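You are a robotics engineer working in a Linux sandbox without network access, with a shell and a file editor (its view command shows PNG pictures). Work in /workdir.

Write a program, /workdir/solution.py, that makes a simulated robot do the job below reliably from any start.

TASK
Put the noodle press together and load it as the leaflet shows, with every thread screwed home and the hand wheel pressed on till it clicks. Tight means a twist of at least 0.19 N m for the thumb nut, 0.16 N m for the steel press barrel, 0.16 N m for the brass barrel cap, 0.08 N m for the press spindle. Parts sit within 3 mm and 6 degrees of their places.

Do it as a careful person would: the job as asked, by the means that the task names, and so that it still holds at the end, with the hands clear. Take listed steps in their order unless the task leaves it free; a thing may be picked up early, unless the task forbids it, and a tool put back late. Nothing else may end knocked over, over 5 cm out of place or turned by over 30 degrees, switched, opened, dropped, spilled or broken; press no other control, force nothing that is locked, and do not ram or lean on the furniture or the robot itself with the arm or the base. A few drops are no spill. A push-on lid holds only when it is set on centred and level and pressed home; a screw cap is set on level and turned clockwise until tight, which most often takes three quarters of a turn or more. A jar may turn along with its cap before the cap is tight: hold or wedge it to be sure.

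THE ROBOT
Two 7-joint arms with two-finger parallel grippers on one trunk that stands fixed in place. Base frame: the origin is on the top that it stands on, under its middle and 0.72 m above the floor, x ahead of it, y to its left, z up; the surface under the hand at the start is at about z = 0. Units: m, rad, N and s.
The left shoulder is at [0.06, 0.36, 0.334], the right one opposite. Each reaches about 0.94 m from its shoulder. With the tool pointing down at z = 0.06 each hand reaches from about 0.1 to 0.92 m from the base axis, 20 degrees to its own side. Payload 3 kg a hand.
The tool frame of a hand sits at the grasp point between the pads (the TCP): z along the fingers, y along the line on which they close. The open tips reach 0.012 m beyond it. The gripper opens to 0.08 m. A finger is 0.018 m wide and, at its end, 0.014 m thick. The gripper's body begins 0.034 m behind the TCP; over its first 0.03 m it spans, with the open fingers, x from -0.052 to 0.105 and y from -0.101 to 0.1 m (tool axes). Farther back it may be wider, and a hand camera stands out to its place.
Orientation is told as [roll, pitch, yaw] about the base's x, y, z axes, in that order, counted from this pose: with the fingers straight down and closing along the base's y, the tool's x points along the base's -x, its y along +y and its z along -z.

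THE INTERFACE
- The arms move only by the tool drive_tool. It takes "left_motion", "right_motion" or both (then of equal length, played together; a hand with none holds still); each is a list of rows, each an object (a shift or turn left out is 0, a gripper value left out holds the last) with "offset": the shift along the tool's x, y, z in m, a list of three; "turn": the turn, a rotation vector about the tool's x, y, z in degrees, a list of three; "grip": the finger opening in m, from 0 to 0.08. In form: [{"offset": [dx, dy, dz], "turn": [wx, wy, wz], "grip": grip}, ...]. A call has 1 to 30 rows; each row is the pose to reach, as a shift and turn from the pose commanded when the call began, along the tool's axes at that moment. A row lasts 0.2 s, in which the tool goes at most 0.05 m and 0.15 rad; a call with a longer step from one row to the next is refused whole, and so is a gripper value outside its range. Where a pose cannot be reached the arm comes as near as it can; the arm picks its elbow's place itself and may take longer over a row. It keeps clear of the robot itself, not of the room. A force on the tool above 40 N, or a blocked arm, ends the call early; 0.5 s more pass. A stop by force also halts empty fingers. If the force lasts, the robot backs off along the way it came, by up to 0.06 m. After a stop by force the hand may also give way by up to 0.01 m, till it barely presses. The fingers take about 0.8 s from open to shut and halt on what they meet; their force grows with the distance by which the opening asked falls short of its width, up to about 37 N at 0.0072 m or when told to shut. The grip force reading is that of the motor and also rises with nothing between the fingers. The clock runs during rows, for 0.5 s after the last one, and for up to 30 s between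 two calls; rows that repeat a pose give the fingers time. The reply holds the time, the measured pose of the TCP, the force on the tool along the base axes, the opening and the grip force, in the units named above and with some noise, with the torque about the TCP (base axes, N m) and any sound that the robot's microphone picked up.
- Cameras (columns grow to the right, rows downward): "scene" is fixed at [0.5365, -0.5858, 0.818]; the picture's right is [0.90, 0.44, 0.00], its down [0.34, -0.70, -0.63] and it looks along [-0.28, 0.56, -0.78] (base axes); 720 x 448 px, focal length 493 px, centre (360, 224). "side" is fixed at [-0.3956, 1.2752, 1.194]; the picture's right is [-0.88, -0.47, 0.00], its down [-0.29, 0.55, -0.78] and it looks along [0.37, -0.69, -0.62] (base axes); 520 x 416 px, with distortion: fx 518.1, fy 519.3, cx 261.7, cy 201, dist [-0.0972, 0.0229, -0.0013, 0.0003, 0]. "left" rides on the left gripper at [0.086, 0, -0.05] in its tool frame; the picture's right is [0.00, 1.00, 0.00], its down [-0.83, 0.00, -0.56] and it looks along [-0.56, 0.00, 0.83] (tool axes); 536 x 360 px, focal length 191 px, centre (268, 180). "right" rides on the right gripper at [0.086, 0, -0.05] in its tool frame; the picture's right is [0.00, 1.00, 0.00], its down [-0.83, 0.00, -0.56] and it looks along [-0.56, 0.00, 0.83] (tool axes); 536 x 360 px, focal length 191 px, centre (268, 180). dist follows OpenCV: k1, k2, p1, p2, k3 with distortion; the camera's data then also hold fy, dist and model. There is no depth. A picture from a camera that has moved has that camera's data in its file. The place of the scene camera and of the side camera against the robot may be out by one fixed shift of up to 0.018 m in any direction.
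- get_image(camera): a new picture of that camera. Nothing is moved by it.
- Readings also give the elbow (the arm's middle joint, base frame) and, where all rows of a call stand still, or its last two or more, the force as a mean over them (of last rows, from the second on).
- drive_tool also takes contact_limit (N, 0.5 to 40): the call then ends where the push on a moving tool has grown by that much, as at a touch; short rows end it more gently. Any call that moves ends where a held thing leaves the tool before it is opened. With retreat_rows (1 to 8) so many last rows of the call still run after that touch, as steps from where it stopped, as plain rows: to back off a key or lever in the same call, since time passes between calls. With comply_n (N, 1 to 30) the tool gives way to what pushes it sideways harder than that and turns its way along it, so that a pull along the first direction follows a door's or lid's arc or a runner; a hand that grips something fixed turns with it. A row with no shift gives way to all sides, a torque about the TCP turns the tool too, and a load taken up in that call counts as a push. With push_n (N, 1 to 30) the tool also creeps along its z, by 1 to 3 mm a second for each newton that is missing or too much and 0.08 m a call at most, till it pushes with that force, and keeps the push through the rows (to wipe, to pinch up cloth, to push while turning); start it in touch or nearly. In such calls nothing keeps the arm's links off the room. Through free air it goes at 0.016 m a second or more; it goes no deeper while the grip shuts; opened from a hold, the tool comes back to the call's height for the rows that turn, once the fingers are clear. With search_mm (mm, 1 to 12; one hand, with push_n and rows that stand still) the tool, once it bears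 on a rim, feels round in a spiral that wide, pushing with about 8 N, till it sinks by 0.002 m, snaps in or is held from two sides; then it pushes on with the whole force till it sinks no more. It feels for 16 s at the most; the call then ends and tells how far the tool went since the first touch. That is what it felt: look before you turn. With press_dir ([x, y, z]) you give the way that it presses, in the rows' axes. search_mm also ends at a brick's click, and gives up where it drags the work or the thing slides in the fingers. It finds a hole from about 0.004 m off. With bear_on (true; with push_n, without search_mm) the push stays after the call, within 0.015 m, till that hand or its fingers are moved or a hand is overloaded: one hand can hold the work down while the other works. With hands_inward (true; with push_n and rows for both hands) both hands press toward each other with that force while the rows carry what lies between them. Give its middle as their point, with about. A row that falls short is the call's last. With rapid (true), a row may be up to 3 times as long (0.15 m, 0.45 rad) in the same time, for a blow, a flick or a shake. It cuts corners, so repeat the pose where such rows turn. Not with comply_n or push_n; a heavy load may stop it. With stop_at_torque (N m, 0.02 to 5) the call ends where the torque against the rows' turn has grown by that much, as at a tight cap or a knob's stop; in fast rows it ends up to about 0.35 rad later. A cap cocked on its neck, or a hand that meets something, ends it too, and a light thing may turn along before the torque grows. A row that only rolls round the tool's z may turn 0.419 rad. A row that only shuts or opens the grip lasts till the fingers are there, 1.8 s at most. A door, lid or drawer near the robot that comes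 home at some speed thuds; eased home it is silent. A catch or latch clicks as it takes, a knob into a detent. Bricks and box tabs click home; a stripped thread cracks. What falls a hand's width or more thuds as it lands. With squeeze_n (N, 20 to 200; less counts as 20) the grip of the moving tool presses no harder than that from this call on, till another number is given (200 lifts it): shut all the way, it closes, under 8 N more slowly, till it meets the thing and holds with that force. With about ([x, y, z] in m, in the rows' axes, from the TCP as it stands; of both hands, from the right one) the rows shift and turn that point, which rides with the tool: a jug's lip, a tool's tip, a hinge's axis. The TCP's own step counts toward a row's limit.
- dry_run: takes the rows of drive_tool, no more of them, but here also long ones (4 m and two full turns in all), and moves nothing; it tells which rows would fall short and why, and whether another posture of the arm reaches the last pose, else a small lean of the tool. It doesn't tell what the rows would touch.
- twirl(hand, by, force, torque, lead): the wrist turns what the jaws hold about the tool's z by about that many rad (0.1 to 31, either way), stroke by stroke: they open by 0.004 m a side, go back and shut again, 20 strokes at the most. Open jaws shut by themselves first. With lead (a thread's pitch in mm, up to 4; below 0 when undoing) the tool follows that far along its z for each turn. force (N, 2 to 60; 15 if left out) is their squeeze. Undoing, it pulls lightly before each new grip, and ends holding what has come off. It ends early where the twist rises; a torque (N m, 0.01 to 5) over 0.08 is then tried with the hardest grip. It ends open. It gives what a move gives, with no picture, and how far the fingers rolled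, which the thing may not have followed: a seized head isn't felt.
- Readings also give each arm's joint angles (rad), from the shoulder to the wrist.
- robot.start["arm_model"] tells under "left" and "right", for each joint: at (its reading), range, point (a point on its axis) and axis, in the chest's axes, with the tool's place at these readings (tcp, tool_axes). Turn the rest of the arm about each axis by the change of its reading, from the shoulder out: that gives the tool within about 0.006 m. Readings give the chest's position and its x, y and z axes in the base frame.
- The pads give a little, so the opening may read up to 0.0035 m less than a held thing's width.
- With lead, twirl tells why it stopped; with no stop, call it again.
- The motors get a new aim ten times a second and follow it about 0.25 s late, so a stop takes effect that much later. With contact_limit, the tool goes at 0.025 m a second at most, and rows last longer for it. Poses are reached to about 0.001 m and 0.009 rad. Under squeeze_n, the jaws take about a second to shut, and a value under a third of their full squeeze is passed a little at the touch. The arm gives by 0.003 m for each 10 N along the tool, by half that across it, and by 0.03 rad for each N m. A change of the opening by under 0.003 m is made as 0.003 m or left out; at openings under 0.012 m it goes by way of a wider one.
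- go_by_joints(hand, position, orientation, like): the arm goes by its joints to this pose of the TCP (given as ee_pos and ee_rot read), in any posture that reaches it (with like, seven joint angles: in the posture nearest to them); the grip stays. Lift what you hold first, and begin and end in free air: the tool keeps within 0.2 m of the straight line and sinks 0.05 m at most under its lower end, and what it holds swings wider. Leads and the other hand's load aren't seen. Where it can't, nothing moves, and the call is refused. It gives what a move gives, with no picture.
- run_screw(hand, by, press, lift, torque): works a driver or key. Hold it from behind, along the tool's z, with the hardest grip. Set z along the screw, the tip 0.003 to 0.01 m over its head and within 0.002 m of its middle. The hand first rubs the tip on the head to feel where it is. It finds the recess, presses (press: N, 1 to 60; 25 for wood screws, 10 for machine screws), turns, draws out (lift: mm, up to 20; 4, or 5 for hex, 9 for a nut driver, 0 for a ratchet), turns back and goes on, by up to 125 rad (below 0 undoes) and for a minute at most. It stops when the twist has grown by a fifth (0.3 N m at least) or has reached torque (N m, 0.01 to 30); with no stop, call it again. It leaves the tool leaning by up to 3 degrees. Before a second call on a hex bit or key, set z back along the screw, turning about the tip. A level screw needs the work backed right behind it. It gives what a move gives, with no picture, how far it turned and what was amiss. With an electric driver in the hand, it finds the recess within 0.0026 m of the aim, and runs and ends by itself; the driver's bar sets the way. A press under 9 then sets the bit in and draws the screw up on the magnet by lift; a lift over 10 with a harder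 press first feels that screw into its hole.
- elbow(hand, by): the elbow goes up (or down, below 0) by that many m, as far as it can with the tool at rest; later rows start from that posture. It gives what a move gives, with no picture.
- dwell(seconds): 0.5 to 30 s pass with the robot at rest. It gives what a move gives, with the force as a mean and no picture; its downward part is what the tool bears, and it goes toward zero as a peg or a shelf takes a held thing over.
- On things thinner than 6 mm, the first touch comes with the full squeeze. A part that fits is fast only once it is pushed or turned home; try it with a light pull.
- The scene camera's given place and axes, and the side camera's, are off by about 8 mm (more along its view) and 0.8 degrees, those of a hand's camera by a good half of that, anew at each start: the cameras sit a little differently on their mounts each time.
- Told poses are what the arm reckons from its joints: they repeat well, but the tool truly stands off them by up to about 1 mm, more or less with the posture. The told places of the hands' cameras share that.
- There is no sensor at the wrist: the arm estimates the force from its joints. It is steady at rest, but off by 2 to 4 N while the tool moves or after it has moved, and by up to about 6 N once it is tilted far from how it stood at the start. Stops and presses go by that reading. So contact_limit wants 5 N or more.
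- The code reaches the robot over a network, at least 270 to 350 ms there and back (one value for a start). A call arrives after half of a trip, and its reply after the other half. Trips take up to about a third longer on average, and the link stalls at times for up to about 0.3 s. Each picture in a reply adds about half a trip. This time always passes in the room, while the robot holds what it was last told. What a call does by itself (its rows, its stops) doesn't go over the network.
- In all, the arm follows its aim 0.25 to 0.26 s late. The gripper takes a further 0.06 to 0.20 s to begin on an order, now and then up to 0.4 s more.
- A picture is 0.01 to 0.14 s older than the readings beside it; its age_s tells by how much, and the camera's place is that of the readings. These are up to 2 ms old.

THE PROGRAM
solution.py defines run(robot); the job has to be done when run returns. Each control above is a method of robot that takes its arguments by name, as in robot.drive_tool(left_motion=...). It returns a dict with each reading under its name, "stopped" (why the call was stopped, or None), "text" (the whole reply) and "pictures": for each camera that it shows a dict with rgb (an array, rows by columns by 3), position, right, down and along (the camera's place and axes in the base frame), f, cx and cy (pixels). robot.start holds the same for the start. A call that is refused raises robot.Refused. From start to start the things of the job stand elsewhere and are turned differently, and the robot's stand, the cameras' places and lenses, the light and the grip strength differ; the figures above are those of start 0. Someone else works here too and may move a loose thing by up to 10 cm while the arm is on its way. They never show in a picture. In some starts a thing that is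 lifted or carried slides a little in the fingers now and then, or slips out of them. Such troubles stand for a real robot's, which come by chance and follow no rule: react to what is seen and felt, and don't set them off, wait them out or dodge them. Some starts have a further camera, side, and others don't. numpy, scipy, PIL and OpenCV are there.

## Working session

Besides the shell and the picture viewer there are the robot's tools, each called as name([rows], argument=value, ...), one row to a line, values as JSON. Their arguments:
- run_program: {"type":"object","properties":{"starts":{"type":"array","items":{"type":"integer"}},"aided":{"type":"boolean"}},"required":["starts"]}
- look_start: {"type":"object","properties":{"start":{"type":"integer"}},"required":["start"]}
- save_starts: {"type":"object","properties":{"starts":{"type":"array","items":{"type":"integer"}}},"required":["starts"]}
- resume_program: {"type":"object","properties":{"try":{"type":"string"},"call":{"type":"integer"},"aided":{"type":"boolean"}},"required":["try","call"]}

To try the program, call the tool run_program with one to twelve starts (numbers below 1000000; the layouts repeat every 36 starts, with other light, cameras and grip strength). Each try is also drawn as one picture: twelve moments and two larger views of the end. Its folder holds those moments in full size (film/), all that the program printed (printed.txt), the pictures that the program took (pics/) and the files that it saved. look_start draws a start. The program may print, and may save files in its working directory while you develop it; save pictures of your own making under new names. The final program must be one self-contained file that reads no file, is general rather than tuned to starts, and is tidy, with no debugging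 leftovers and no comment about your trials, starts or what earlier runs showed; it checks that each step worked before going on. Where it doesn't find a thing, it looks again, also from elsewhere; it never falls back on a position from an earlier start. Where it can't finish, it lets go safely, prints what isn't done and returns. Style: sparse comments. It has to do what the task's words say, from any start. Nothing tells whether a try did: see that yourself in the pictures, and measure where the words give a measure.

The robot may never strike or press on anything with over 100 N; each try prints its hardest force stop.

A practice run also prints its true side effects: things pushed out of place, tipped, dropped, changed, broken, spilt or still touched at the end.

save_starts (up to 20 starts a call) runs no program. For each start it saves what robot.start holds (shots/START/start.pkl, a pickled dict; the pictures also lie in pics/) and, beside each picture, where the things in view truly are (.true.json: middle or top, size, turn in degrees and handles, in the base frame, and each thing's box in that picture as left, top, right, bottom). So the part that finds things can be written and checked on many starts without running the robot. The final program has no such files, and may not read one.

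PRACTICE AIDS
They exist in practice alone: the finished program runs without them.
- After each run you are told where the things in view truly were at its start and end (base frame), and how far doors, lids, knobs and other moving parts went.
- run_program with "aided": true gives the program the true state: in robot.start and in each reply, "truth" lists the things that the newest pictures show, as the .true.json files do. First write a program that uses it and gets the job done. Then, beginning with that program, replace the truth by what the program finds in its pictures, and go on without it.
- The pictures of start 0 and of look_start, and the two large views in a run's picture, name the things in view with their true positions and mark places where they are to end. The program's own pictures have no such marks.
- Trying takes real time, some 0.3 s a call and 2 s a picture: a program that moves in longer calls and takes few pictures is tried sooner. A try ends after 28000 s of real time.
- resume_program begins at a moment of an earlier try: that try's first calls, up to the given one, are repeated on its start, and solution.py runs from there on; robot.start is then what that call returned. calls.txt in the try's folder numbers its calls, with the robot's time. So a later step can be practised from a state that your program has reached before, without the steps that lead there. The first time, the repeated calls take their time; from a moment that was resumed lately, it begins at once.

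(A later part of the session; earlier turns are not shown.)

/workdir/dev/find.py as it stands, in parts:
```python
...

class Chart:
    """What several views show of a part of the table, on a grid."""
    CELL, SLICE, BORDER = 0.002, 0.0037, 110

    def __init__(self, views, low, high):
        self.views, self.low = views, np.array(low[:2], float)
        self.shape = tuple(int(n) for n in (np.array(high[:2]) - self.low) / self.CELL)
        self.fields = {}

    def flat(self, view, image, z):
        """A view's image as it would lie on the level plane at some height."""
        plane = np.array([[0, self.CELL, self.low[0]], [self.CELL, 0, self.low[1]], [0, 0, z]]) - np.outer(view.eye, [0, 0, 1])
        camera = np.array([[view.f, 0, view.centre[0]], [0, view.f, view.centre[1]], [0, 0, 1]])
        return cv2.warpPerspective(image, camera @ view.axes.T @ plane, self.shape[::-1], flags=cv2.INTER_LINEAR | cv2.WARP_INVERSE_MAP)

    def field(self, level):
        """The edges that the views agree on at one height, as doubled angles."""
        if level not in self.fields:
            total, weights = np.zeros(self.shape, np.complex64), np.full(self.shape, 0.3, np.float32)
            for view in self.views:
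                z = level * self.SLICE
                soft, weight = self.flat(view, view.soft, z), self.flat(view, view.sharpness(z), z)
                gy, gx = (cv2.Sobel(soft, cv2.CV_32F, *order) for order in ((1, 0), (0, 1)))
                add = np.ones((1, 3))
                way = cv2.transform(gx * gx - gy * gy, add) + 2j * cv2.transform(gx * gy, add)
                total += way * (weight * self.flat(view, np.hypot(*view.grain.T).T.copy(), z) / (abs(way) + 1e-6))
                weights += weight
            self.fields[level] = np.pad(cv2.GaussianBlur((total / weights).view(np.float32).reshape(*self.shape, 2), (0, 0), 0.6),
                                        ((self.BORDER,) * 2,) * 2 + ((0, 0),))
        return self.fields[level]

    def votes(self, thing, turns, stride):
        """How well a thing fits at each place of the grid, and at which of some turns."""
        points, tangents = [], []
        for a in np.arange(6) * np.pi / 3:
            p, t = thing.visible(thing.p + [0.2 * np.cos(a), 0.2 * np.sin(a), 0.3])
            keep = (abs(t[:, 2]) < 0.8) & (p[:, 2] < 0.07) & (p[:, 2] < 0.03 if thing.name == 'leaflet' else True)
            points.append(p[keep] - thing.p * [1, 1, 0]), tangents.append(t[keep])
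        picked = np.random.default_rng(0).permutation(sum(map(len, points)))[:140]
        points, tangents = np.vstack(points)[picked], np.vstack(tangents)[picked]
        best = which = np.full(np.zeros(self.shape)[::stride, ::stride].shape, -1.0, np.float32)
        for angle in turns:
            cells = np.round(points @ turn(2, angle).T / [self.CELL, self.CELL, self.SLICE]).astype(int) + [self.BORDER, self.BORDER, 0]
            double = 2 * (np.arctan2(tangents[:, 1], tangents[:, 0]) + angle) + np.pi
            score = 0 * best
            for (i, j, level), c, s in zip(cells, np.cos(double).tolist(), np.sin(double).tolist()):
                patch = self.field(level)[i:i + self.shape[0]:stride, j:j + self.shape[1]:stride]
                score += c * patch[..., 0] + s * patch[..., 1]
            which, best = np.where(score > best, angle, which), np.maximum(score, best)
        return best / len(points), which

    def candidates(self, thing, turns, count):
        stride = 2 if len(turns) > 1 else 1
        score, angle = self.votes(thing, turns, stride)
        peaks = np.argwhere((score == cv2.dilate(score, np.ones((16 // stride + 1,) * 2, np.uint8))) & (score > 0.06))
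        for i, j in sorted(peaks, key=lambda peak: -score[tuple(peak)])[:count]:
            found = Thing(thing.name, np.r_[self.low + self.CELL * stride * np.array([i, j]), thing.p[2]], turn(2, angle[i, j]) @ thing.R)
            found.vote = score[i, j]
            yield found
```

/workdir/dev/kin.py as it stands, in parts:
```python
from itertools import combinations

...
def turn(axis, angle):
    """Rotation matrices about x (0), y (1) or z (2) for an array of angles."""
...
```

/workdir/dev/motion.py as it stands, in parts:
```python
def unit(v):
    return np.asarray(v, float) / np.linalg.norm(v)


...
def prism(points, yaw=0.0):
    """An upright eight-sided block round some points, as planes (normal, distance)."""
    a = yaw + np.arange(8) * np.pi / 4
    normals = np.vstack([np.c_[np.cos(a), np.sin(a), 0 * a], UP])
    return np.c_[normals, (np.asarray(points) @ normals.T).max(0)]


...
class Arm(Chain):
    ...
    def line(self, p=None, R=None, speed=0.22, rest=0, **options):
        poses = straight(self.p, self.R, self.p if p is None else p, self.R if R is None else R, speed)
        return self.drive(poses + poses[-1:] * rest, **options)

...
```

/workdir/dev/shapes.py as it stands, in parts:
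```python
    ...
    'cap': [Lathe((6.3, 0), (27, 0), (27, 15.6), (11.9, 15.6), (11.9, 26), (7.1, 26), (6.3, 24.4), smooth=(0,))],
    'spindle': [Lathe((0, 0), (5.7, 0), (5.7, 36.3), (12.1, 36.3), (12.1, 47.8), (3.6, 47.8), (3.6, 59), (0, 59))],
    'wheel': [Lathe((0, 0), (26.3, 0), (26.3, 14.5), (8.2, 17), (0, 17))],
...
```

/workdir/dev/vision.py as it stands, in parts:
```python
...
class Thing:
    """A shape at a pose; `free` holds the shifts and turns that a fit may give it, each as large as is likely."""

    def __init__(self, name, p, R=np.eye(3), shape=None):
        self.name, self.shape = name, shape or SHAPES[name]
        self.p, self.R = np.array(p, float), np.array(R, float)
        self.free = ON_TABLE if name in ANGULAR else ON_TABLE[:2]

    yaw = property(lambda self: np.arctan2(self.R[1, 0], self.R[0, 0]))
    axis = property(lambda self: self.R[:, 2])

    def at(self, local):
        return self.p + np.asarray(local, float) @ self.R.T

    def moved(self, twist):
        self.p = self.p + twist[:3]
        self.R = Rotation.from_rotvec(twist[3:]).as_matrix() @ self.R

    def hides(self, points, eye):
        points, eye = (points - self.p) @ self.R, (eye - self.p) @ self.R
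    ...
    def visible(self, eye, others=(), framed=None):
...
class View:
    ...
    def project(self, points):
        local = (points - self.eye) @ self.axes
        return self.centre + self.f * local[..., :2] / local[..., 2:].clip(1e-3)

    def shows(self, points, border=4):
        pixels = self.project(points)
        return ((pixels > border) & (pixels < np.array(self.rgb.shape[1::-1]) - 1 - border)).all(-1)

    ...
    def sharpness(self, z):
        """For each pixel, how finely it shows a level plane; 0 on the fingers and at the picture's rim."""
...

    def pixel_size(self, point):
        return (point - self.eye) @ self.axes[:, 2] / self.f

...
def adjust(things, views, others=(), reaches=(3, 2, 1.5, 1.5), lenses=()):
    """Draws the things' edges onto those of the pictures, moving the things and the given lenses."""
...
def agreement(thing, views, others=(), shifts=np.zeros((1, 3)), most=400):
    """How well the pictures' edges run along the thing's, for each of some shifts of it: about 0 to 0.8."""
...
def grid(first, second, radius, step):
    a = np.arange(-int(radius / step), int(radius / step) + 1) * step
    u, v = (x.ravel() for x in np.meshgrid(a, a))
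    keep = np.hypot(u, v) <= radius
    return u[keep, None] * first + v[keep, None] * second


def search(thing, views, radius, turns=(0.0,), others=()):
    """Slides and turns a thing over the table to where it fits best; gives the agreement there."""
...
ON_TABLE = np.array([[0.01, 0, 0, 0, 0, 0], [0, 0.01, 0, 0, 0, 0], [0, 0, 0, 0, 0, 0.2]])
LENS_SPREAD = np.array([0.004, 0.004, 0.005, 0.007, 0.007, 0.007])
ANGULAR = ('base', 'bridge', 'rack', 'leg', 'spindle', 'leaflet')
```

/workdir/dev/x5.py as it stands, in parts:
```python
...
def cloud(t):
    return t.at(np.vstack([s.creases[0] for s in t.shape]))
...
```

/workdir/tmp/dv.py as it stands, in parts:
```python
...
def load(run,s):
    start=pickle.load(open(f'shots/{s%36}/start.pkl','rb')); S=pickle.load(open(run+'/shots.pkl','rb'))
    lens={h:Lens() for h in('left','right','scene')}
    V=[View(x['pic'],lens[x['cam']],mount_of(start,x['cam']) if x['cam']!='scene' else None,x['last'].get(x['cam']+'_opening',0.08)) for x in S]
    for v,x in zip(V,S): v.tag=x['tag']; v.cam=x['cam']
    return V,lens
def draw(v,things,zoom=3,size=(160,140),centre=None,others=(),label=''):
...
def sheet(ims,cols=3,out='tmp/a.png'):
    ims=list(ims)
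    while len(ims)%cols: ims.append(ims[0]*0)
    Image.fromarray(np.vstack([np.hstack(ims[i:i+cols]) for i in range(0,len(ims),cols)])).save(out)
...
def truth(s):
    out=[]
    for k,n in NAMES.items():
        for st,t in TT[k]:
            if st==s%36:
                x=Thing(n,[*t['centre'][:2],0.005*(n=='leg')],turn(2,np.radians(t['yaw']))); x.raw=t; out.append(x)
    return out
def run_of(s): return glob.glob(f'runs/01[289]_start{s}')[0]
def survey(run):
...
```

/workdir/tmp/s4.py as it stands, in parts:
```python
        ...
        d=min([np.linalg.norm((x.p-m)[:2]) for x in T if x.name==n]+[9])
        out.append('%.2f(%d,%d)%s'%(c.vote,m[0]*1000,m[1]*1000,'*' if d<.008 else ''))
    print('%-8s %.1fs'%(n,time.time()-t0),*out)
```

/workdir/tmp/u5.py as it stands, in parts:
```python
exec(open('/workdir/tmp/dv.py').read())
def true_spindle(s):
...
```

View /workdir/tmp/a.png

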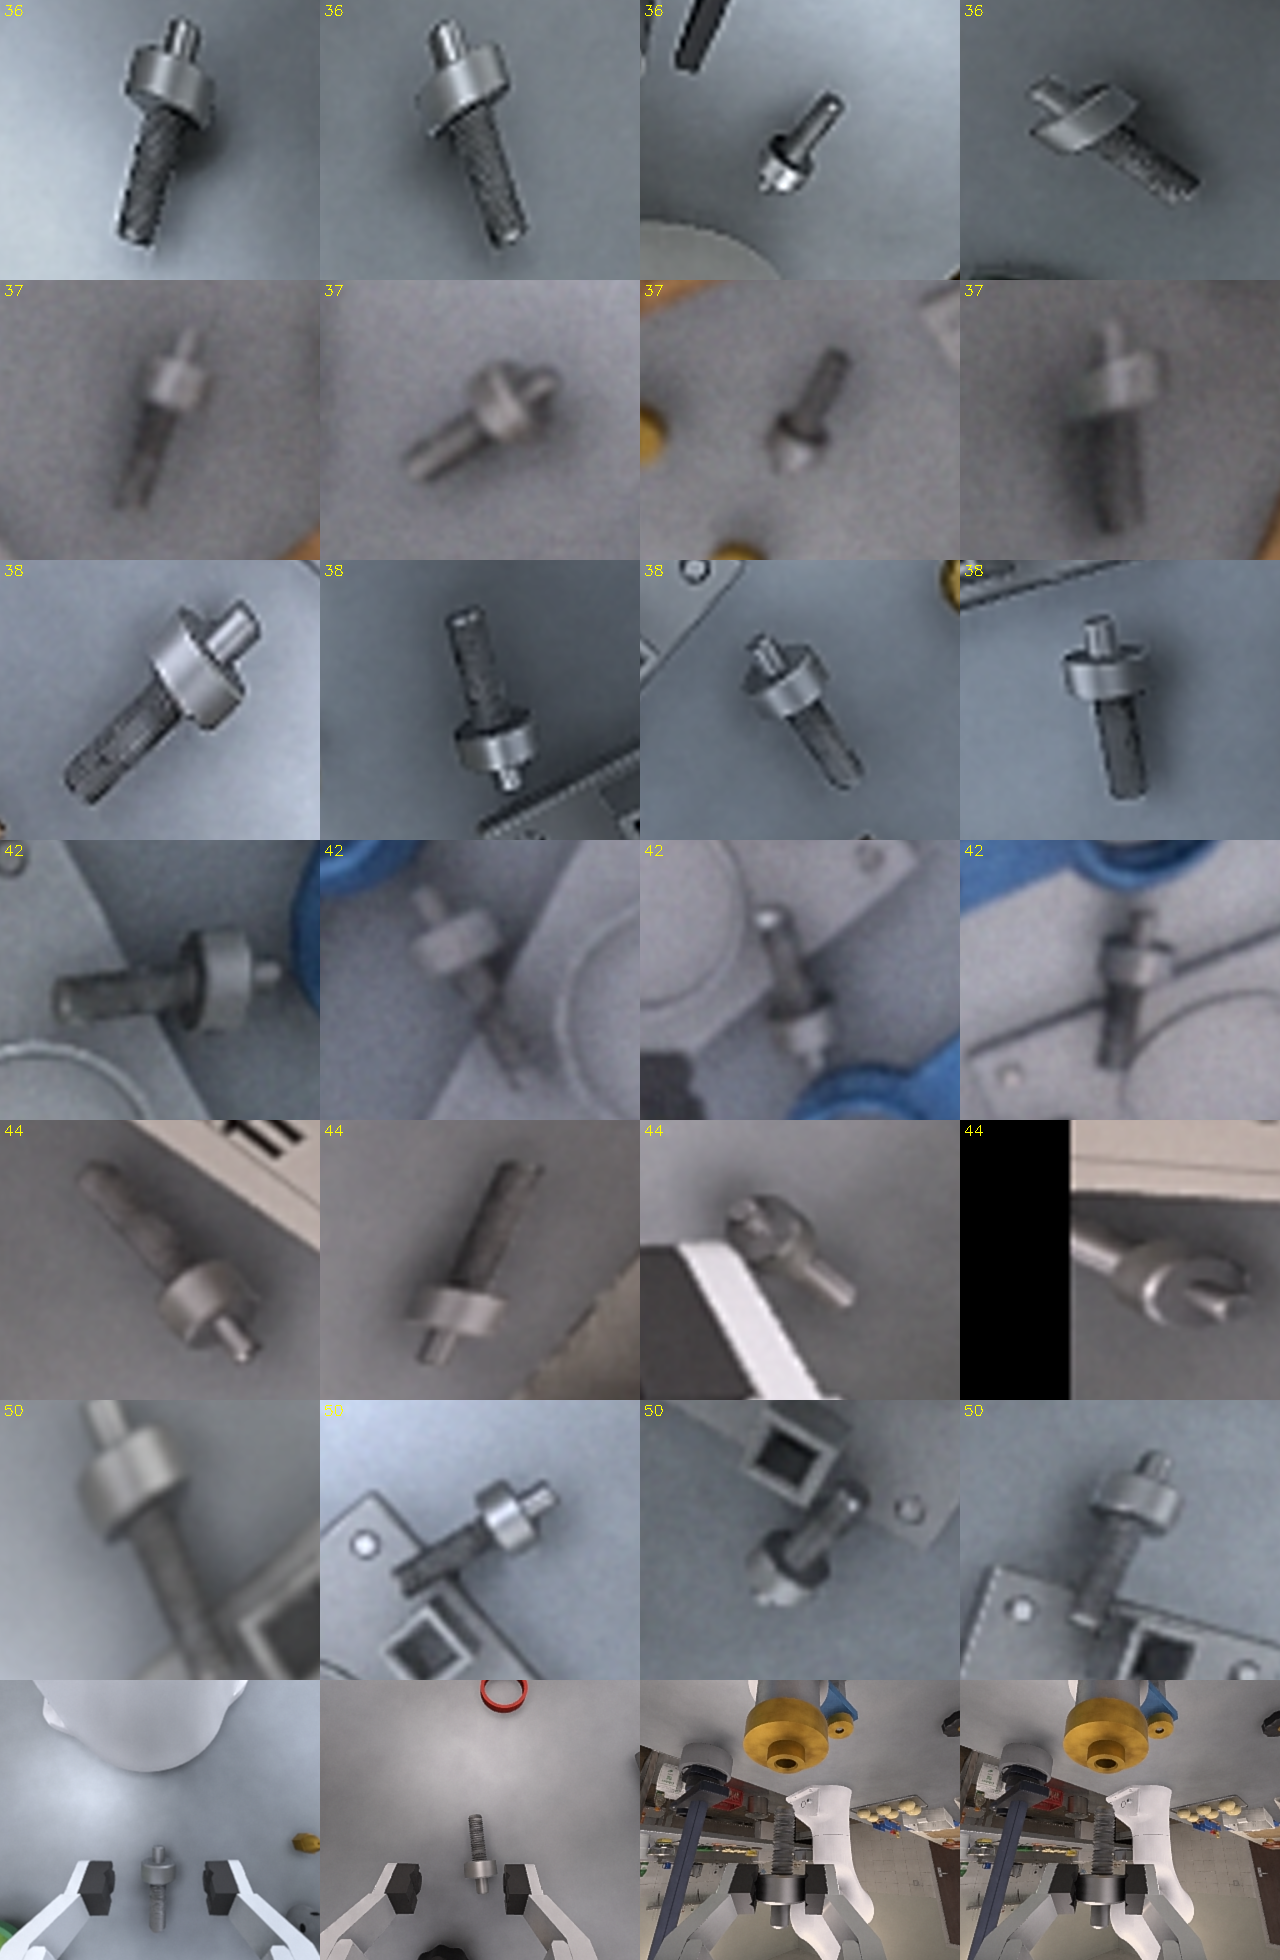

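```bash
cd /workdir && python - <<'E'
s=open('dev/find.py').read()
s=s[:s.index('class Chart:')]
s+='''class Chart:
    """What several views show of a part of the table, on a grid."""
    CELL, SLICE, BORDER = 0.002, 0.0037, 110

    def __init__(self, views, low, high):
        self.views, self.low = views, np.array(low[:2], float)
        self.shape = tuple(int(n) for n in (np.array(high[:2]) - self.low) / self.CELL)
        self.fields = {}
        self.weights = [view.sharpness(0.01) for view in views]

    def flat(self, view, image, z):
        """A view's image as it would lie on the level plane at some height."""
        plane = np.array([[0, self.CELL, self.low[0]], [self.CELL, 0, self.low[1]], [0, 0, z]]) - np.outer(view.eye, [0, 0, 1])
        camera = np.array([[view.f, 0, view.centre[0]], [0, view.f, view.centre[1]], [0, 0, 1]])
        return cv2.warpPerspective(image, camera @ view.axes.T @ plane, self.shape[::-1],
                                   flags=cv2.INTER_LINEAR | cv2.WARP_INVERSE_MAP)

    def field(self, level):
        """The edges that the views agree on at one height: cosine and sine of their doubled angles, in 127ths."""
        if level not in self.fields:
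            total, weights = np.zeros(self.shape, np.complex64), np.full(self.shape, 0.3, np.float32)
            for view, weight in zip(self.views, self.weights):
                soft, weight, clear = (self.flat(view, x, level * self.SLICE) for x in (view.soft, weight, cv2.magnitude(*cv2.split(view.grain))))
                gy, gx = (cv2.Sobel(soft, cv2.CV_32F, *order) for order in ((1, 0), (0, 1)))
                way = cv2.transform(gx * gx - gy * gy, np.ones((1, 3))) + 2j * cv2.transform(gx * gy, np.ones((1, 3)))
                total += way * (weight * clear / (abs(way) + 1e-6))
                weights += weight
            self.fields[level] = [np.pad((127 * cv2.GaussianBlur(x / weights, (0, 0), 0.6)).round().astype(np.int8), self.BORDER)
                                  for x in (total.real, total.imag)]
        return self.fields[level]

    def votes(self, thing, turns, stride):
        """How well a thing fits at each place of the grid, and at which of some turns."""
        points, tangents = [], []
        for a in np.arange(6) * np.pi / 3:
            p, t = thing.visible(thing.p + [0.12 * np.cos(a), 0.12 * np.sin(a), 0.3])
            keep = (abs(t[:, 2]) < 0.8) & (p[:, 2] < (0.03 if thing.name == 'leaflet' else 0.07))
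            points.append(p[keep] - thing.p * [1, 1, 0]), tangents.append(t[keep])
        picked = np.random.default_rng(0).permutation(sum(map(len, points)))[:140]
        points, tangents = np.vstack(points)[picked], np.vstack(tangents)[picked]
        best = which = np.full(np.zeros(self.shape)[::stride, ::stride].shape, -127.0 * len(points), np.float32)
        for angle in turns:
            cells = np.round(points @ turn(2, angle).T / [self.CELL, self.CELL, self.SLICE]).astype(int)
            double = (2 * (np.arctan2(tangents[:, 1], tangents[:, 0]) + angle) + np.pi).astype(np.float32)
            score = np.zeros_like(best)
            for (i, j, level), *factors in zip(cells + [self.BORDER, self.BORDER, 0], np.cos(double), np.sin(double)):
                for field, factor in zip(self.field(level), factors):
                    score += np.multiply(field[i:i + self.shape[0]:stride, j:j + self.shape[1]:stride], factor, dtype=np.float32)
            which, best = np.where(score > best, angle, which), np.maximum(score, best)
        return best / (127 * len(points)), which

    def candidates(self, thing):
        """Likely poses of a thing that rests like this one, the best first."""
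        turns = TURNS.get(thing.name, np.arange(36) * np.pi / 18 if abs(thing.axis[2]) < 0.99 else [0.0])
        stride = 2 if thing.name in TURNS else 1
        score, angle = self.votes(thing, turns, stride)
        peaks = np.argwhere((score == cv2.dilate(score, np.ones((12 // stride + 1,) * 2, np.uint8))) & (score > 0.06))
        for i, j in sorted(peaks, key=lambda peak: -score[tuple(peak)]):
            p = np.r_[self.low + self.CELL * stride * np.array([i, j]), thing.p[2]]
            yield Thing(thing.name, p, turn(2, angle[i, j]) @ thing.R)

    def find(self, name, known, rests, count=1, near=None):
        """The things of a kind that show best, apart from known ones; those far from a given point count for less."""
        found = []
        for tilt, z in rests:
            fresh = (x for x in self.candidates(Thing(name, [0, 0, z], turn(1, np.radians(tilt))))
                     if not any(other.covers(x) for other in known))
            for thing in islice(fresh, 7 + 2 * count):
                views = facing(thing, self.views, 4)
                if views:
                    others = [x for x in known if np.linalg.norm(x.p - thing.p) < 0.25]
                    adjust([thing], views, others)
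                    far = 0 if near is None else max(np.linalg.norm(thing.p - near) - 0.45, 0)
                    found.append((likeness(thing, views, others) - 2 * far, thing))
        out = []
        for score, thing in sorted(found, key=lambda pair: -pair[0]):
            if score > 0.5 and not any(other.covers(thing) for other in out):
                out.append(thing)
                thing.score = score
        return out[:count]

    def clutter(self, known):
        """Blocks round whatever else stands on the table: the space through which no view shows bare table."""
        plain = [view.plain() * (weight > 0) for view, weight in zip(self.views, self.weights)]
        heights, standing = np.zeros(self.shape, np.float32), np.ones(self.shape, bool)
        for z in np.arange(0.005, 0.1, 0.01):
            standing &= sum(self.flat(view, mask, z) for view, mask in zip(self.views, plain)) < 0.9
            heights[standing] = z + 0.005
        for thing in known:
            outline = cv2.convexHull(((thing.cloud()[:, 1::-1] - self.low[::-1]) / self.CELL).astype(np.int32))
            cv2.polylines(cv2.fillConvexPoly(heights, outline, 0), [outline], True, 0, 13)
        heights = cv2.morphologyEx(heights, cv2.MORPH_OPEN, np.ones((3, 3), np.uint8))
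        blocks = []
        for i, j in np.ndindex(*(n // 30 + 1 for n in self.shape)):
            tile = heights[30 * i:30 * i + 30, 30 * j:30 * j + 30]
            for floor, top in ((0.04, tile.max(initial=0)), (0, min(0.04, tile.max(initial=0)))):
                if top > floor:
                    cells = self.low + self.CELL * (np.argwhere(tile > floor) + [30 * i, 30 * j])
                    blocks.append(prism(np.c_[cells, np.full(len(cells), top)]))
        return blocks


def facing(thing, views, count):
    """The nearest views that have a thing's middle in sight."""
    middle = thing.middle[None]
    views = [view for view in views if view.shows(middle, 12)[0] and not view.fingers[0].hides(middle, view.eye)[0]]
    return sorted(views, key=lambda view: np.linalg.norm(view.eye - middle))[:count]


def likeness(thing, views, others=()):
    """How well edges and colour match a thing at its pose: about 1 where it is, under a half where it is not."""
    colours = np.vstack([thing.colours(view, others) for view in views])
    if len(colours) < 5:
        return 0.0
    usual, *tint = LOOKS[thing.name]
    red, green, blue = np.median(colours, 0)
    off = ([red - green, green - blue, (red + green + blue) / 3] - np.array(tint)) / (0.3 * np.abs(tint) + [0.07, 0.1, 0.35])
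    return agreement(thing, views, others)[0] / usual * np.exp(-0.15 * (off ** 2).sum())
'''
open('dev/find.py','w').write(s)
s=open('dev/vision.py').read()
s=s.replace('''    axis = property(lambda self: self.R[:, 2])
''','''    axis = property(lambda self: self.R[:, 2])
    middle = property(lambda self: self.at((self.shape[0].low + self.shape[0].high) / 2))
''')
s=s.replace('''    def moved(self, twist):''','''    def cloud(self):
        return self.at(np.vstack([solid.creases[0] for solid in self.shape]))

    def blocks(self):
        if self.name == 'leaflet':
            slope = unit(self.R @ np.cross(self.shape[0].high * [1, 0, 1], [0, 1, 0]))
            return [np.vstack([prism(self.cloud(), self.yaw), np.r_[slope, slope @ self.p]])]
        return [prism(self.at(solid.creases[0]), self.yaw) for solid in self.shape]

    def covers(self, other):
        """Whether another thing's middle lies within this one's bounds."""
        outline = cv2.convexHull(self.cloud()[:, :2].astype(np.float32))
        within = cv2.pointPolygonTest(outline, tuple(other.middle[:2].tolist()), True) > -0.006
        return within and (self.name != 'base' or other.middle[2] > 0.0125) == (self.name != 'base')

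    def moved(self, twist):''')
s=s.replace('''    def pixel_size(self, point):''','''    def plain(self):
        """1 where the picture shows bare table: no edges and the table's colour."""
        red, green, blue = cv2.split(np.log(self.soft ** 2 / (self.lens.grey + 12).astype(np.float32)))
        smooth = cv2.blur(cv2.magnitude(*cv2.split(self.grain)), (3, 3)) < 0.3
        return (smooth & (abs(red - green) < 0.12) & (abs(green - blue) < 0.15) & (green > -0.65)).astype(np.float32)

    def pixel_size(self, point):''')
s=s.replace('''        self.free = ON_TABLE if name in ANGULAR else ON_TABLE[:2]
''','''        self.free = ON_TABLE if name in ANGULAR or abs(self.R[2, 2]) < 0.99 else ON_TABLE[:2]
''')
s=s.replace('''ANGULAR = ('base', 'bridge', 'rack', 'leg', 'spindle', 'leaflet')''','''ANGULAR = ('base', 'bridge', 'rack', 'leg', 'leaflet')''')
open('dev/vision.py','w').write(s)
s=open('dev/shapes.py').read()
s=s.replace("(3.6, 47.8), (3.6, 59), (0, 59))]","(3.6, 47.8), (3.6, 59), (0, 59), smooth=(2, 5))]")
s+='''# How well a thing's edges usually show, and its colour against the table: log red/green, green/blue and brightness.
LOOKS = {'base': (0.38, 0, 0.01, 0.05), 'leaflet': (0.45, 0.04, 0.05, 0.17), 'rack': (0.35, 0.22, 0.28, -0.35),
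         'dish': (0.5, -0.31, 0.48, -0.31), 'leg': (0.35, 0, 0, 0), 'bridge': (0.45, -0.29, -0.22, -0.35),
         'nut': (0.55, 0.23, 0.69, -0.28), 'die': (0.66, 0.22, 0.69, -0.23), 'ring': (0.57, 0.62, 0.05, -0.35),
         'barrel': (0.4, 0, 0, -0.16), 'dough': (0.44, 0.03, 0.06, 0.45), 'piston': (0.46, 0.24, 0.32, -0.19),
         'cap': (0.53, 0.24, 0.77, -0.36), 'spindle': (0.32, 0, 0, -0.24), 'wheel': (0.5, 0.01, 0.19, -0.67)}
TURNS = {'leaflet': np.radians(np.arange(-10, 11)), 'base': np.arange(60) * np.pi / 60, 'rack': np.arange(60) * np.pi / 60,
         'bridge': np.arange(48) * np.pi / 48}
'''
open('dev/shapes.py','w').write(s)
s=open('dev/kin.py').read().replace('import combinations','import combinations, islice'); open('dev/kin.py','w').write(s)
E
cat > tmp/u6.py <<'E'
exec(open('/workdir/tmp/dv.py').read())
import time
for s in eval(sys.argv[1]):
    V,lens=survey(run_of(s)); t0=time.time(); C=Chart(V,(-0.08,-0.95),(0.7,0.95)); T=truth(s); known=[]; line=[]
    for n,c in (('base',1),('leaflet',4),('rack',1),('bridge',1),('dish',1),('ring',1),('cap',1),('die',1),('nut',2),('wheel',1),('piston',1),('dough',1),('barrel',1),('spindle',1)):
        F=C.find(n,known,[(80,.0056),(97,.018)] if n=='spindle' else [(0,0)],c+(n!='leaflet'),known[0].p if known and n!='leaflet' else None)
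        known+=F[:c]
        bad=[f for f in F[:c] if n not in('base','leaflet','rack') and min(np.linalg.norm((x.p-f.middle)[:2]) for x in T if x.name==n)>0.006]
        if n=='leaflet': line.append('leaf '+' '.join('%.2f(%d,%d)'%(f.score,*f.p[:2]*100) for f in F))
        elif bad or len(F)<c or F[c-1].score<0.7 or (len(F)>c and F[c].score>0.75*F[c-1].score) or n=='spindle': line.append(n+' BAD'*bool(bad or len(F)<c)+' '+' '.join('%.2f(%d,%d)'%(f.score,*f.p[:2]*100) for f in F))
    t1=time.time(); B=C.clutter(known)
    print(s,'%.0f+%.0fs'%(t1-t0,time.time()-t1),len(B),'base',(known[0].p[:2]*100).round(),' | '.join(line),flush=True)
    pickle.dump(([(k.name,k.p,k.R) for k in known],B),open(f'tmp/world{s}.pkl','wb'))
E
export OMP_NUM_THREADS=1; python tmp/u6.py "range(36,48,2)" > tmp/o1 & python tmp/u6.py "range(37,48,2)" >tmp/o2; wait; sort tmp/o1 tmp/o2
```

```text
36 14+0s 182 base [32.  5.] leaf 1.31(34,-88) 0.75(47,80) 0.67(49,14) 0.62(50,-14) | spindle 0.77(24,32)
37 13+0s 182 base [31. 10.] leaf 1.32(34,-84) 0.73(48,14) 0.66(47,56) 0.59(50,-13) | spindle BAD 
38 14+0s 217 base [ 32. -20.] leaf 0.77(51,-26) 0.57(-5,2) | wheel 0.66(49,-46) | spindle 0.76(29,-4)
39 13+0s 211 base [31.  5.] leaf 1.35(34,-88) 0.84(47,79) 0.60(47,56) | spindle 0.51(20,26)
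40 13+0s 193 base [32.  0.] leaf 1.28(47,66) 1.01(50,-10) 0.51(39,35) | rack BAD  | spindle 0.94(29,14)
41 14+0s 138 base [ 32. -40.] leaf 0.90(47,27) 0.76(49,-57) | barrel BAD  | spindle 0.97(48,-16)
42 14+0s 220 base [27. -0.] leaf 1.20(42,67) 0.85(29,-91) 0.58(44,-13) | spindle 0.78(29,3)
43 14+0s 180 base [32. 10.] leaf 1.26(34,-83) 1.22(47,77) 0.61(50,-10) | spindle 0.92(40,16)
44 13+0s 217 base [31.  0.] leaf 1.26(47,67) 0.58(34,-91) | spindle BAD 
45 14+0s 239 base [31. 10.] leaf 1.26(34,-83) 0.58(47,64) | spindle 0.89(27,38)
46 13+0s 225 base [32.  0.] leaf 1.02(47,66) 0.77(50,14) 0.56(-5,4) | spindle BAD 
47 14+0s 222 base [32.  5.] leaf 1.36(34,-89) 0.91(47,79) 0.52(-5,4) | die BAD  | nut BAD 0.95(24,19) | spindle BAD 
```

```bash
cd /workdir && python - <<'E'
s=open('dev/find.py').read()
s=s.replace('''        peaks = np.argwhere((score == cv2.dilate(score, np.ones((12 // stride + 1,) * 2, np.uint8))) & (score > 0.06))''','''        window = np.ones((15, 101) if thing.name == 'leaflet' else (12 // stride + 1,) * 2, np.uint8)
        peaks = np.argwhere((score == cv2.dilate(score, window)) & (score > 0.06))''')
s=s.replace('''                views = facing(thing, self.views, 4)
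                if views:
                    others = [x for x in known if np.linalg.norm(x.p - thing.p) < 0.25]
''','''                views = self.views if name == 'leaflet' else facing(thing, self.views, 4)
                if views:
                    others = [x for x in known if np.linalg.norm(x.middle - thing.p) < 0.35]
                    if name == 'leaflet':
                        slides = np.arange(-0.25, 0.25, 0.002)[:, None] * thing.R[:, 1]
                        thing.p += slides[agreement(thing, views, (), slides, 100).argmax()]
''')
open('dev/find.py','w').write(s)
E
export OMP_NUM_THREADS=1; python tmp/u6.py "range(36,48,2)" > tmp/o1 & python tmp/u6.py "range(37,48,2)" >tmp/o2; wait; sort tmp/o1 tmp/o2; python - <<'E'
import pickle
T=pickle.load(open('/workdir/tmp/T.pkl','rb'))
print([(s,t['centre'][:2],t['yaw'],t['size']) for s,t in T['leaflet'] if s<12])
E
```

```text
36 16+0s 187 base [32.  5.] leaf 0.92(34,-89) 0.89(47,72) 0.80(49,2) | spindle 0.77(24,32)
37 15+0s 178 base [31. 10.] leaf 1.28(47,77) 1.13(49,2) 1.02(34,-84) | spindle BAD 
38 15+0s 206 base [ 32. -20.] leaf 0.79(50,-17) 0.77(48,48) | wheel 0.66(49,-46) | spindle 0.76(29,-4)
39 16+0s 191 base [31.  5.] leaf 0.91(34,-89) 0.89(47,72) 0.69(50,1) | spindle 0.51(20,26)
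40 15+0s 184 base [32.  0.] leaf 1.02(47,67) 1.00(34,-95) 0.90(50,-4) | spindle 0.94(29,14)
41 16+0s 151 base [ 32. -40.] leaf 0.97(49,-45) 0.80(47,27) | spindle 0.97(48,-16)
42 15+0s 219 base [27. -0.] leaf 0.95(42,67) 0.84(29,-94) 0.77(43,-4) | spindle 0.78(29,3)
43 15+0s 175 base [32. 10.] leaf 1.03(47,76) 0.85(51,5) 0.85(34,-84) | spindle 0.92(40,16)
44 15+0s 189 base [31.  0.] leaf 1.04(47,66) 0.86(34,-93) 0.85(50,-4) 0.71(62,70) | spindle BAD 
45 15+0s 188 base [31. 10.] leaf 1.05(34,-84) 1.04(47,77) 0.80(50,5) 0.54(17,-94) | spindle 0.89(27,38)
46 15+0s 202 base [32.  0.] leaf 1.02(34,-94) 0.82(50,2) 0.82(47,67) 0.58(63,71) | spindle BAD 
47 15+0s 198 base [32.  5.] leaf 1.02(47,72) 0.97(34,-89) 0.79(50,0) | spindle BAD 
[(0, [0.61, 0.027], -87.0, [0.42, 0.227, 0.242]), (1, [0.611, 0.03], -86.0, [0.42, 0.227, 0.242]), (2, [0.622, -0.177], -89.0, [0.42, 0.227, 0.242]), (4, [0.616, -0.041], -89.0, [0.42, 0.227, 0.242]), (6, [0.552, -0.051], -89.0, [0.42, 0.227, 0.242]), (8, [0.622, -0.04], -89.0, [0.42, 0.227, 0.242]), (10, [0.62, 0.021], -89.0, [0.42, 0.227, 0.242]), (11, [0.614, 0.0], -90.0, [0.42, 0.227, 0.242])]
```

```bash
cd /workdir && cat > tmp/u7.py <<'E'
exec(open('/workdir/tmp/dv.py').read())
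ims=[]
for s in eval(sys.argv[1]):
    V,lens=survey(run_of(s)); x=[t for t in truth(s) if t.name=='spindle'][0]; best=None
    for az in np.arange(24)*np.pi/12:
        R=turn(2,az)@turn(1,np.radians(x.raw['tilt'])); t=Thing('spindle',np.array(x.raw['centre'])-R[:,2]*.0295,R); vs=facing(t,V,4)
        sc=agreement(t,vs,(),grid(*np.eye(3)[:2],.003,.001)).max()
        if best is None or sc>best[0]: best=sc,t
    t=best[1]; vs=facing(t,V,4); search(t,vs,0.003,(-.1,0,.1))
    C=Chart(V,t.p-0.06,t.p+0.06); sc,an=C.votes(Thing('spindle',[0,0,.0056],turn(1,np.radians(80))),np.arange(36)*np.pi/18,1)
    print(s,'like %.2f'%likeness(t,vs),[round(agreement(t,[v])[0],2) for v in facing(t,V,8)],'vote %.2f at true %.2f'%(sc.max(),sc[28:33,28:33].max()),np.median(np.vstack([t.colours(v) for v in vs]),0))
    ims+=[draw(v,[t],5,(64,56),v.project(t.middle),label=str(s)) for v in vs]
sheet(ims,4)
E
python tmp/u7.py "[37,39,44,46,47]" | sed 's/np.float64//g'
```

```text
37 like 0.64 [(0.23), (0.2), (0.26), (0.14), (0.13), (0.02), (0.16), (0.03)] vote 0.13 at true 0.13 [-0.27 -0.26 -0.26]
39 like 0.76 [(0.29), (0.15), (0.37), (0.25), (0.25), (0.21), (0.26), (0.24)] vote 0.13 at true 0.13 [-0.39 -0.36 -0.33]
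44 like 0.48 [(0.12), (0.23), (0.15), (0.11)] vote 0.10 at true 0.09 [-0.24 -0.23 -0.27]
46 like 0.93 [(0.27), (0.31), (0.36), (0.26), (0.18), (0.24), (0.24), (0.21)] vote 0.14 at true 0.14 [-0.39 -0.38 -0.39]
47 like 0.59 [(0.19), (0.14), (0.2), (0.24), (0.19)] vote 0.09 at true 0.08 [-0.24 -0.22 -0.22]
```

View /workdir/tmp/a.png

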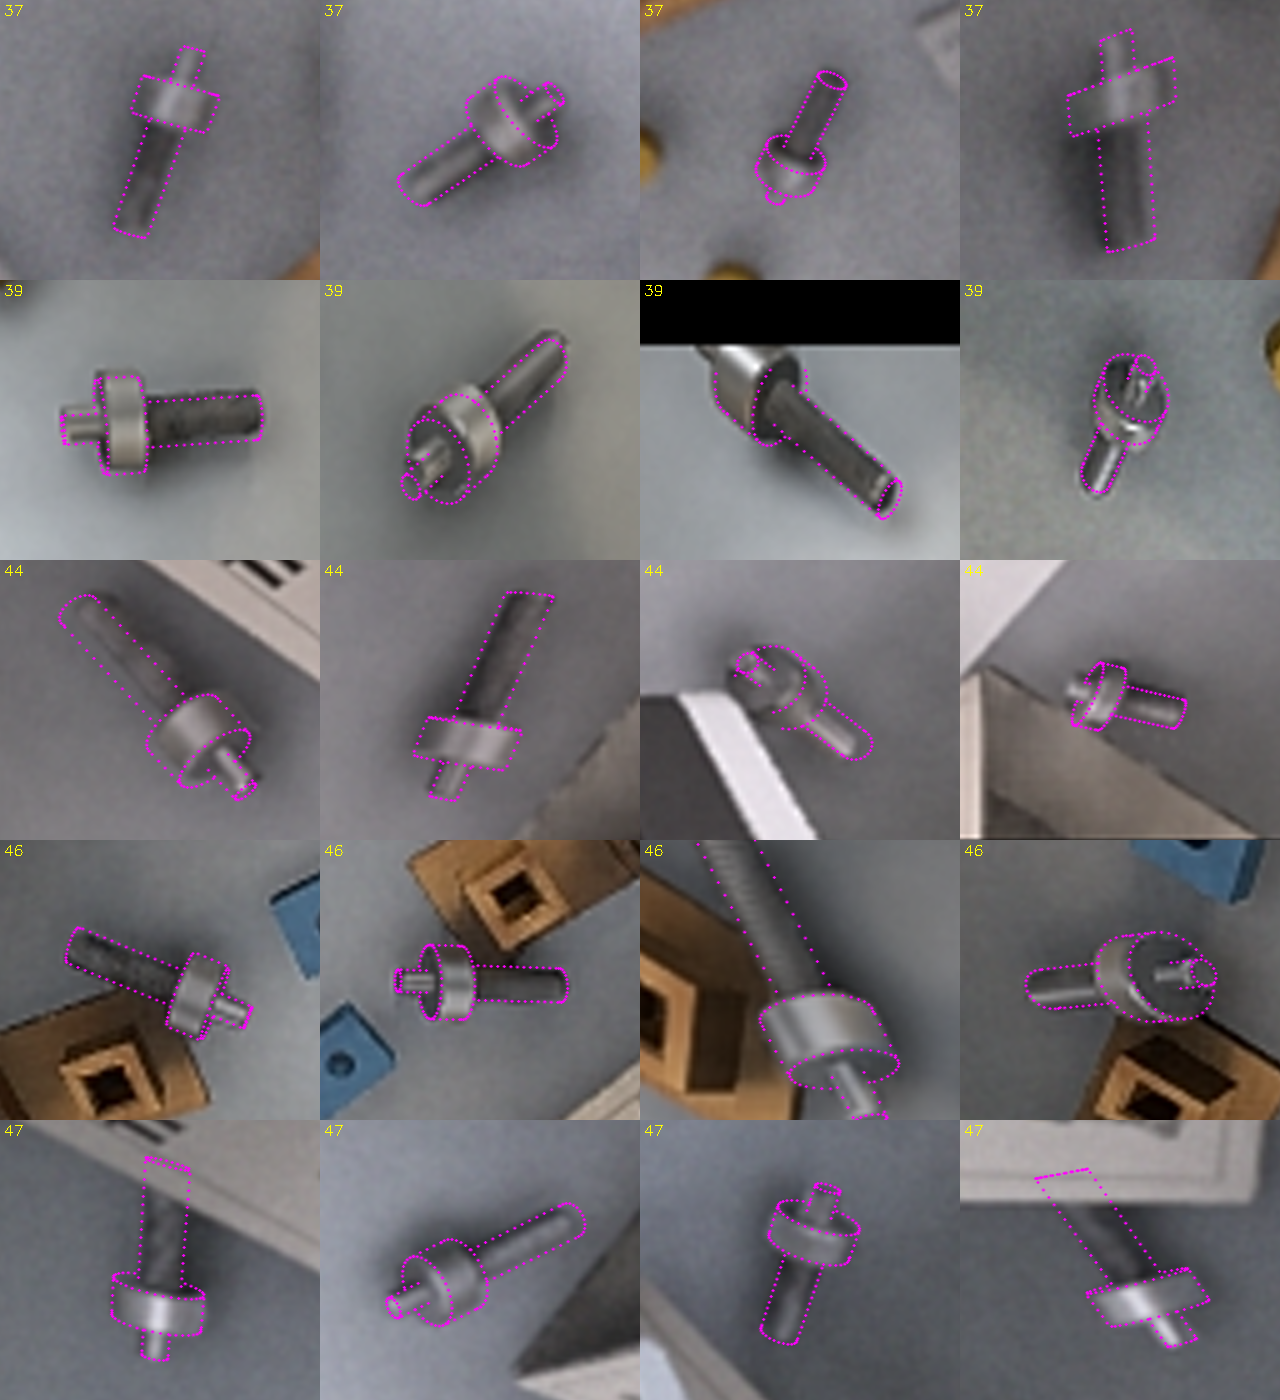

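```bash
cd /workdir && python - <<'E'
s=open('dev/find.py').read()
a=s.index("    def find(self"); b=s.index("    def clutter(")
s=s[:a]+'''    def find(self, name, known, rests, count=1, near=None):
        """The things of a kind that show best, apart from known ones; those far from a given point count for less."""
        def far(thing):
            return 0 if near is None else max(np.linalg.norm(thing.p - near) - 0.45, 0)

        rough = []
        for tilt, z in rests:
            fresh = (x for x in self.candidates(Thing(name, [0, 0, z], turn(1, np.radians(tilt))))
                     if far(x) < 0.2 and not any(other.covers(x) for other in known))
            for thing in islice(fresh, 60 if tilt else 10):
                views = self.views if name == 'leaflet' else facing(thing, self.views, 5)
                others = [x for x in known if np.linalg.norm(x.middle - thing.p) < 0.1 + 0.25 * (x.name == 'leaflet')]
                if name == 'leaflet':
                    slides = np.arange(-0.25, 0.25, 0.002)[:, None] * thing.R[:, 1]
                    thing.p += slides[agreement(thing, views, (), slides, 100).argmax()]
                if views:
                    rough.append((likeness(thing, views, others) - 2 * far(thing), thing, views, others))
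        found = []
        for _, thing, views, others in sorted(rough, key=lambda x: -x[0])[:5 + count]:
            search(thing, views, 0.004, (-0.1, 0, 0.1) if abs(thing.axis[2]) < 0.99 else (0,), others)
            thing.score = likeness(thing, views, others) - 2 * far(thing)
            found.append(thing)
        out = []
        for thing in sorted(found, key=lambda x: -x.score):
            if thing.score > 0.3 and not any(other.covers(thing) for other in out):
                out.append(thing)
        return out[:count]

'''+s[b:]
open('dev/find.py','w').write(s)
s=open('dev/vision.py').read()
s=s.replace('''        outline = cv2.convexHull(self.cloud()[:, :2].astype(np.float32))
        within = cv2.pointPolygonTest(outline, tuple(other.middle[:2].tolist()), True) > -0.006
        return within and (self.name != 'base' or other.middle[2] > 0.0125) == (self.name != 'base')
''','''        if np.linalg.norm(self.middle - other.middle) > 0.3 or self.name == 'base' and other.p[2] > 0.009:
            return False
        outline = cv2.convexHull(self.cloud()[:, :2].astype(np.float32))
        return cv2.pointPolygonTest(outline, tuple(other.middle[:2].tolist()), True) > -0.004
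''')
open('dev/vision.py','w').write(s)
s=open('dev/shapes.py').read().replace("'spindle': (0.32,","'spindle': (0.27,"); open('dev/shapes.py','w').write(s)
E
sed -i "s/if n=='leaflet': line.append('leaf '+' '.join('%.2f(%d,%d)'%(f.score,\*f.p\[:2\]\*100) for f in F))/if n=='leaflet': line.append('leaf '+' '.join('%.2f'%(f.score) for f in F)); known=[k for k in known if k.score>0.6]/" tmp/u6.py
export OMP_NUM_THREADS=1; python tmp/u6.py "range(36,72,2)" > tmp/o1 & python tmp/u6.py "range(37,72,2)" >tmp/o2; wait; sort tmp/o1 tmp/o2
```

```text
36 18+0s 187 base [31.  5.] leaf 0.92 0.90 0.81 0.38 | spindle 0.92(24,32) 0.45(3,4)
37 17+0s 178 base [31. 10.] leaf 1.28 1.13 1.02 0.46 | spindle 0.74(36,22) 0.60(55,55)
38 17+0s 206 base [ 32. -20.] leaf 0.79 0.77 0.43 0.31 | die 0.67(41,-58) 0.37(40,-40) | nut 0.88(21,-5) 0.69(25,-32) | wheel 0.59(49,-46) | piston 0.70(40,-40) | spindle 0.86(29,-4) 0.37(32,18)
39 16+0s 191 base [31.  5.] leaf 0.91 0.89 0.70 | spindle 0.86(19,26) 0.38(30,49)
40 16+0s 184 base [32.  0.] leaf 1.02 0.97 0.90 0.36 | spindle 1.13(29,14) 0.47(61,16)
41 16+0s 151 base [ 32. -40.] leaf 0.97 0.79 0.38 0.30 | spindle 1.11(48,-16) 0.33(32,-1)
42 17+0s 219 base [27. -0.] leaf 0.95 0.84 0.77 0.41 | spindle 0.97(29,3) 0.42(26,36)
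43 16+0s 175 base [32. 10.] leaf 1.02 0.85 0.85 | spindle 1.01(40,16) 0.40(29,3)
44 16+0s 190 base [31.  0.] leaf 1.05 0.86 0.85 0.38 | spindle 0.57(57,22) 0.48(31,-3)
45 16+0s 206 base [31. 10.] leaf 1.05 1.04 0.81 0.35 | spindle 1.06(27,38) 0.45(29,3)
46 16+0s 205 base [32.  0.] leaf 1.03 0.82 0.82 0.44 | spindle BAD 0.54(62,-19) 0.34(4,3)
47 16+0s 192 base [32.  5.] leaf 1.02 0.97 0.91 0.76 | spindle 0.69(54,23) 0.44(9,1)
48 17+0s 192 base [ 32. -10.] leaf 0.95 0.81 0.49 | spindle 1.16(15,1) 0.34(4,3)
49 17+0s 180 base [32. -0.] leaf 0.95 0.94 0.76 0.40 | spindle 0.93(51,19) 0.36(29,7)
50 16+0s 203 base [31. -0.] leaf 1.16 0.96 0.92 0.44 | spindle 0.75(29,7) 0.46(9,0)
51 17+0s 210 base [ 32. -10.] leaf 0.90 0.85 0.51 0.43 | spindle 1.06(41,13) 0.47(29,-3)
52 16+0s 170 base [ 32. -30.] leaf 1.05 0.95 0.40 0.39 | nut BAD 1.06(26,-11) 1.00(20,-5) 0.31(18,-14) | spindle 0.89(48,1) 0.33(21,-47)
53 17+0s 189 base [32. 10.] leaf 1.10 0.90 0.85 0.40 | spindle 1.11(17,7) 0.41(59,-22)
54 16+0s 191 base [31. -0.] leaf 1.09 1.07 1.04 0.55 | spindle 0.83(40,22) 0.46(21,39)
55 16+0s 205 base [31. -0.] leaf 1.18 1.07 1.04 0.46 | spindle 0.85(11,21) 0.33(25,-7)
56 16+0s 214 base [31. 10.] leaf 0.99 0.89 0.79 0.36 | spindle 1.16(4,21) 0.50(29,3)
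57 16+0s 198 base [31.  0.] leaf 0.92 0.90 0.82 0.42 | spindle 1.14(48,32) 0.44(21,39)
58 16+0s 194 base [31. 10.] leaf 1.07 0.86 0.70 0.48 | spindle 0.87(12,15) 0.35(29,1)
59 17+0s 188 base [31.  5.] leaf 0.91 0.86 0.85 0.40 | spindle 0.99(47,22) 0.47(4,3)
60 17+0s 209 base [26.  5.] leaf 1.14 1.13 0.95 0.80 | spindle 0.81(30,27) 0.35(6,4)
61 16+0s 186 base [ 32. -10.] leaf 0.99 0.93 0.47 | spindle 0.85(19,27) 0.44(4,3)
62 16+0s 197 base [32.  0.] leaf 1.03 1.03 0.90 0.78 | spindle 1.33(26,-14) 0.47(29,6)
63 17+0s 214 base [27.  5.] leaf 0.94 0.90 0.82 0.36 | spindle 0.91(24,21) 0.42(4,-2)
64 17+0s 178 base [31.  0.] leaf 1.06 1.05 0.77 0.37 | spindle 0.86(54,36) 0.42(4,3)
65 17+0s 181 base [ 31. -10.] leaf 1.17 0.91 0.32 | spindle 0.73(50,15) 0.37(6,0)
66 17+0s 190 base [32.  0.] leaf 0.99 0.89 0.83 | spindle 1.13(45,32) 0.36(33,-6)
67 17+0s 175 base [ 31. -30.] leaf 1.01 0.87 0.41 0.36 | spindle 1.14(14,1)
68 17+0s 205 base [ 31. -10.] leaf 1.19 1.14 0.48 0.44 | spindle 0.69(50,12) 0.43(30,33)
69 17+0s 188 base [31. -0.] leaf 1.09 1.02 0.94 0.46 | spindle 0.96(24,17) 0.50(57,17)
70 16+0s 187 base [31. -5.] leaf 1.35 1.34 1.11 0.38 | nut 0.79(31,8) 0.64(36,11) 0.33(10,-11) | wheel 0.61(47,-36) | barrel 0.70(22,-44) | spindle 0.70(39,-20)
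71 16+0s 181 base [32. 10.] leaf 1.05 0.91 0.87 0.33 | spindle 1.07(28,38) 0.41(33,3)
```

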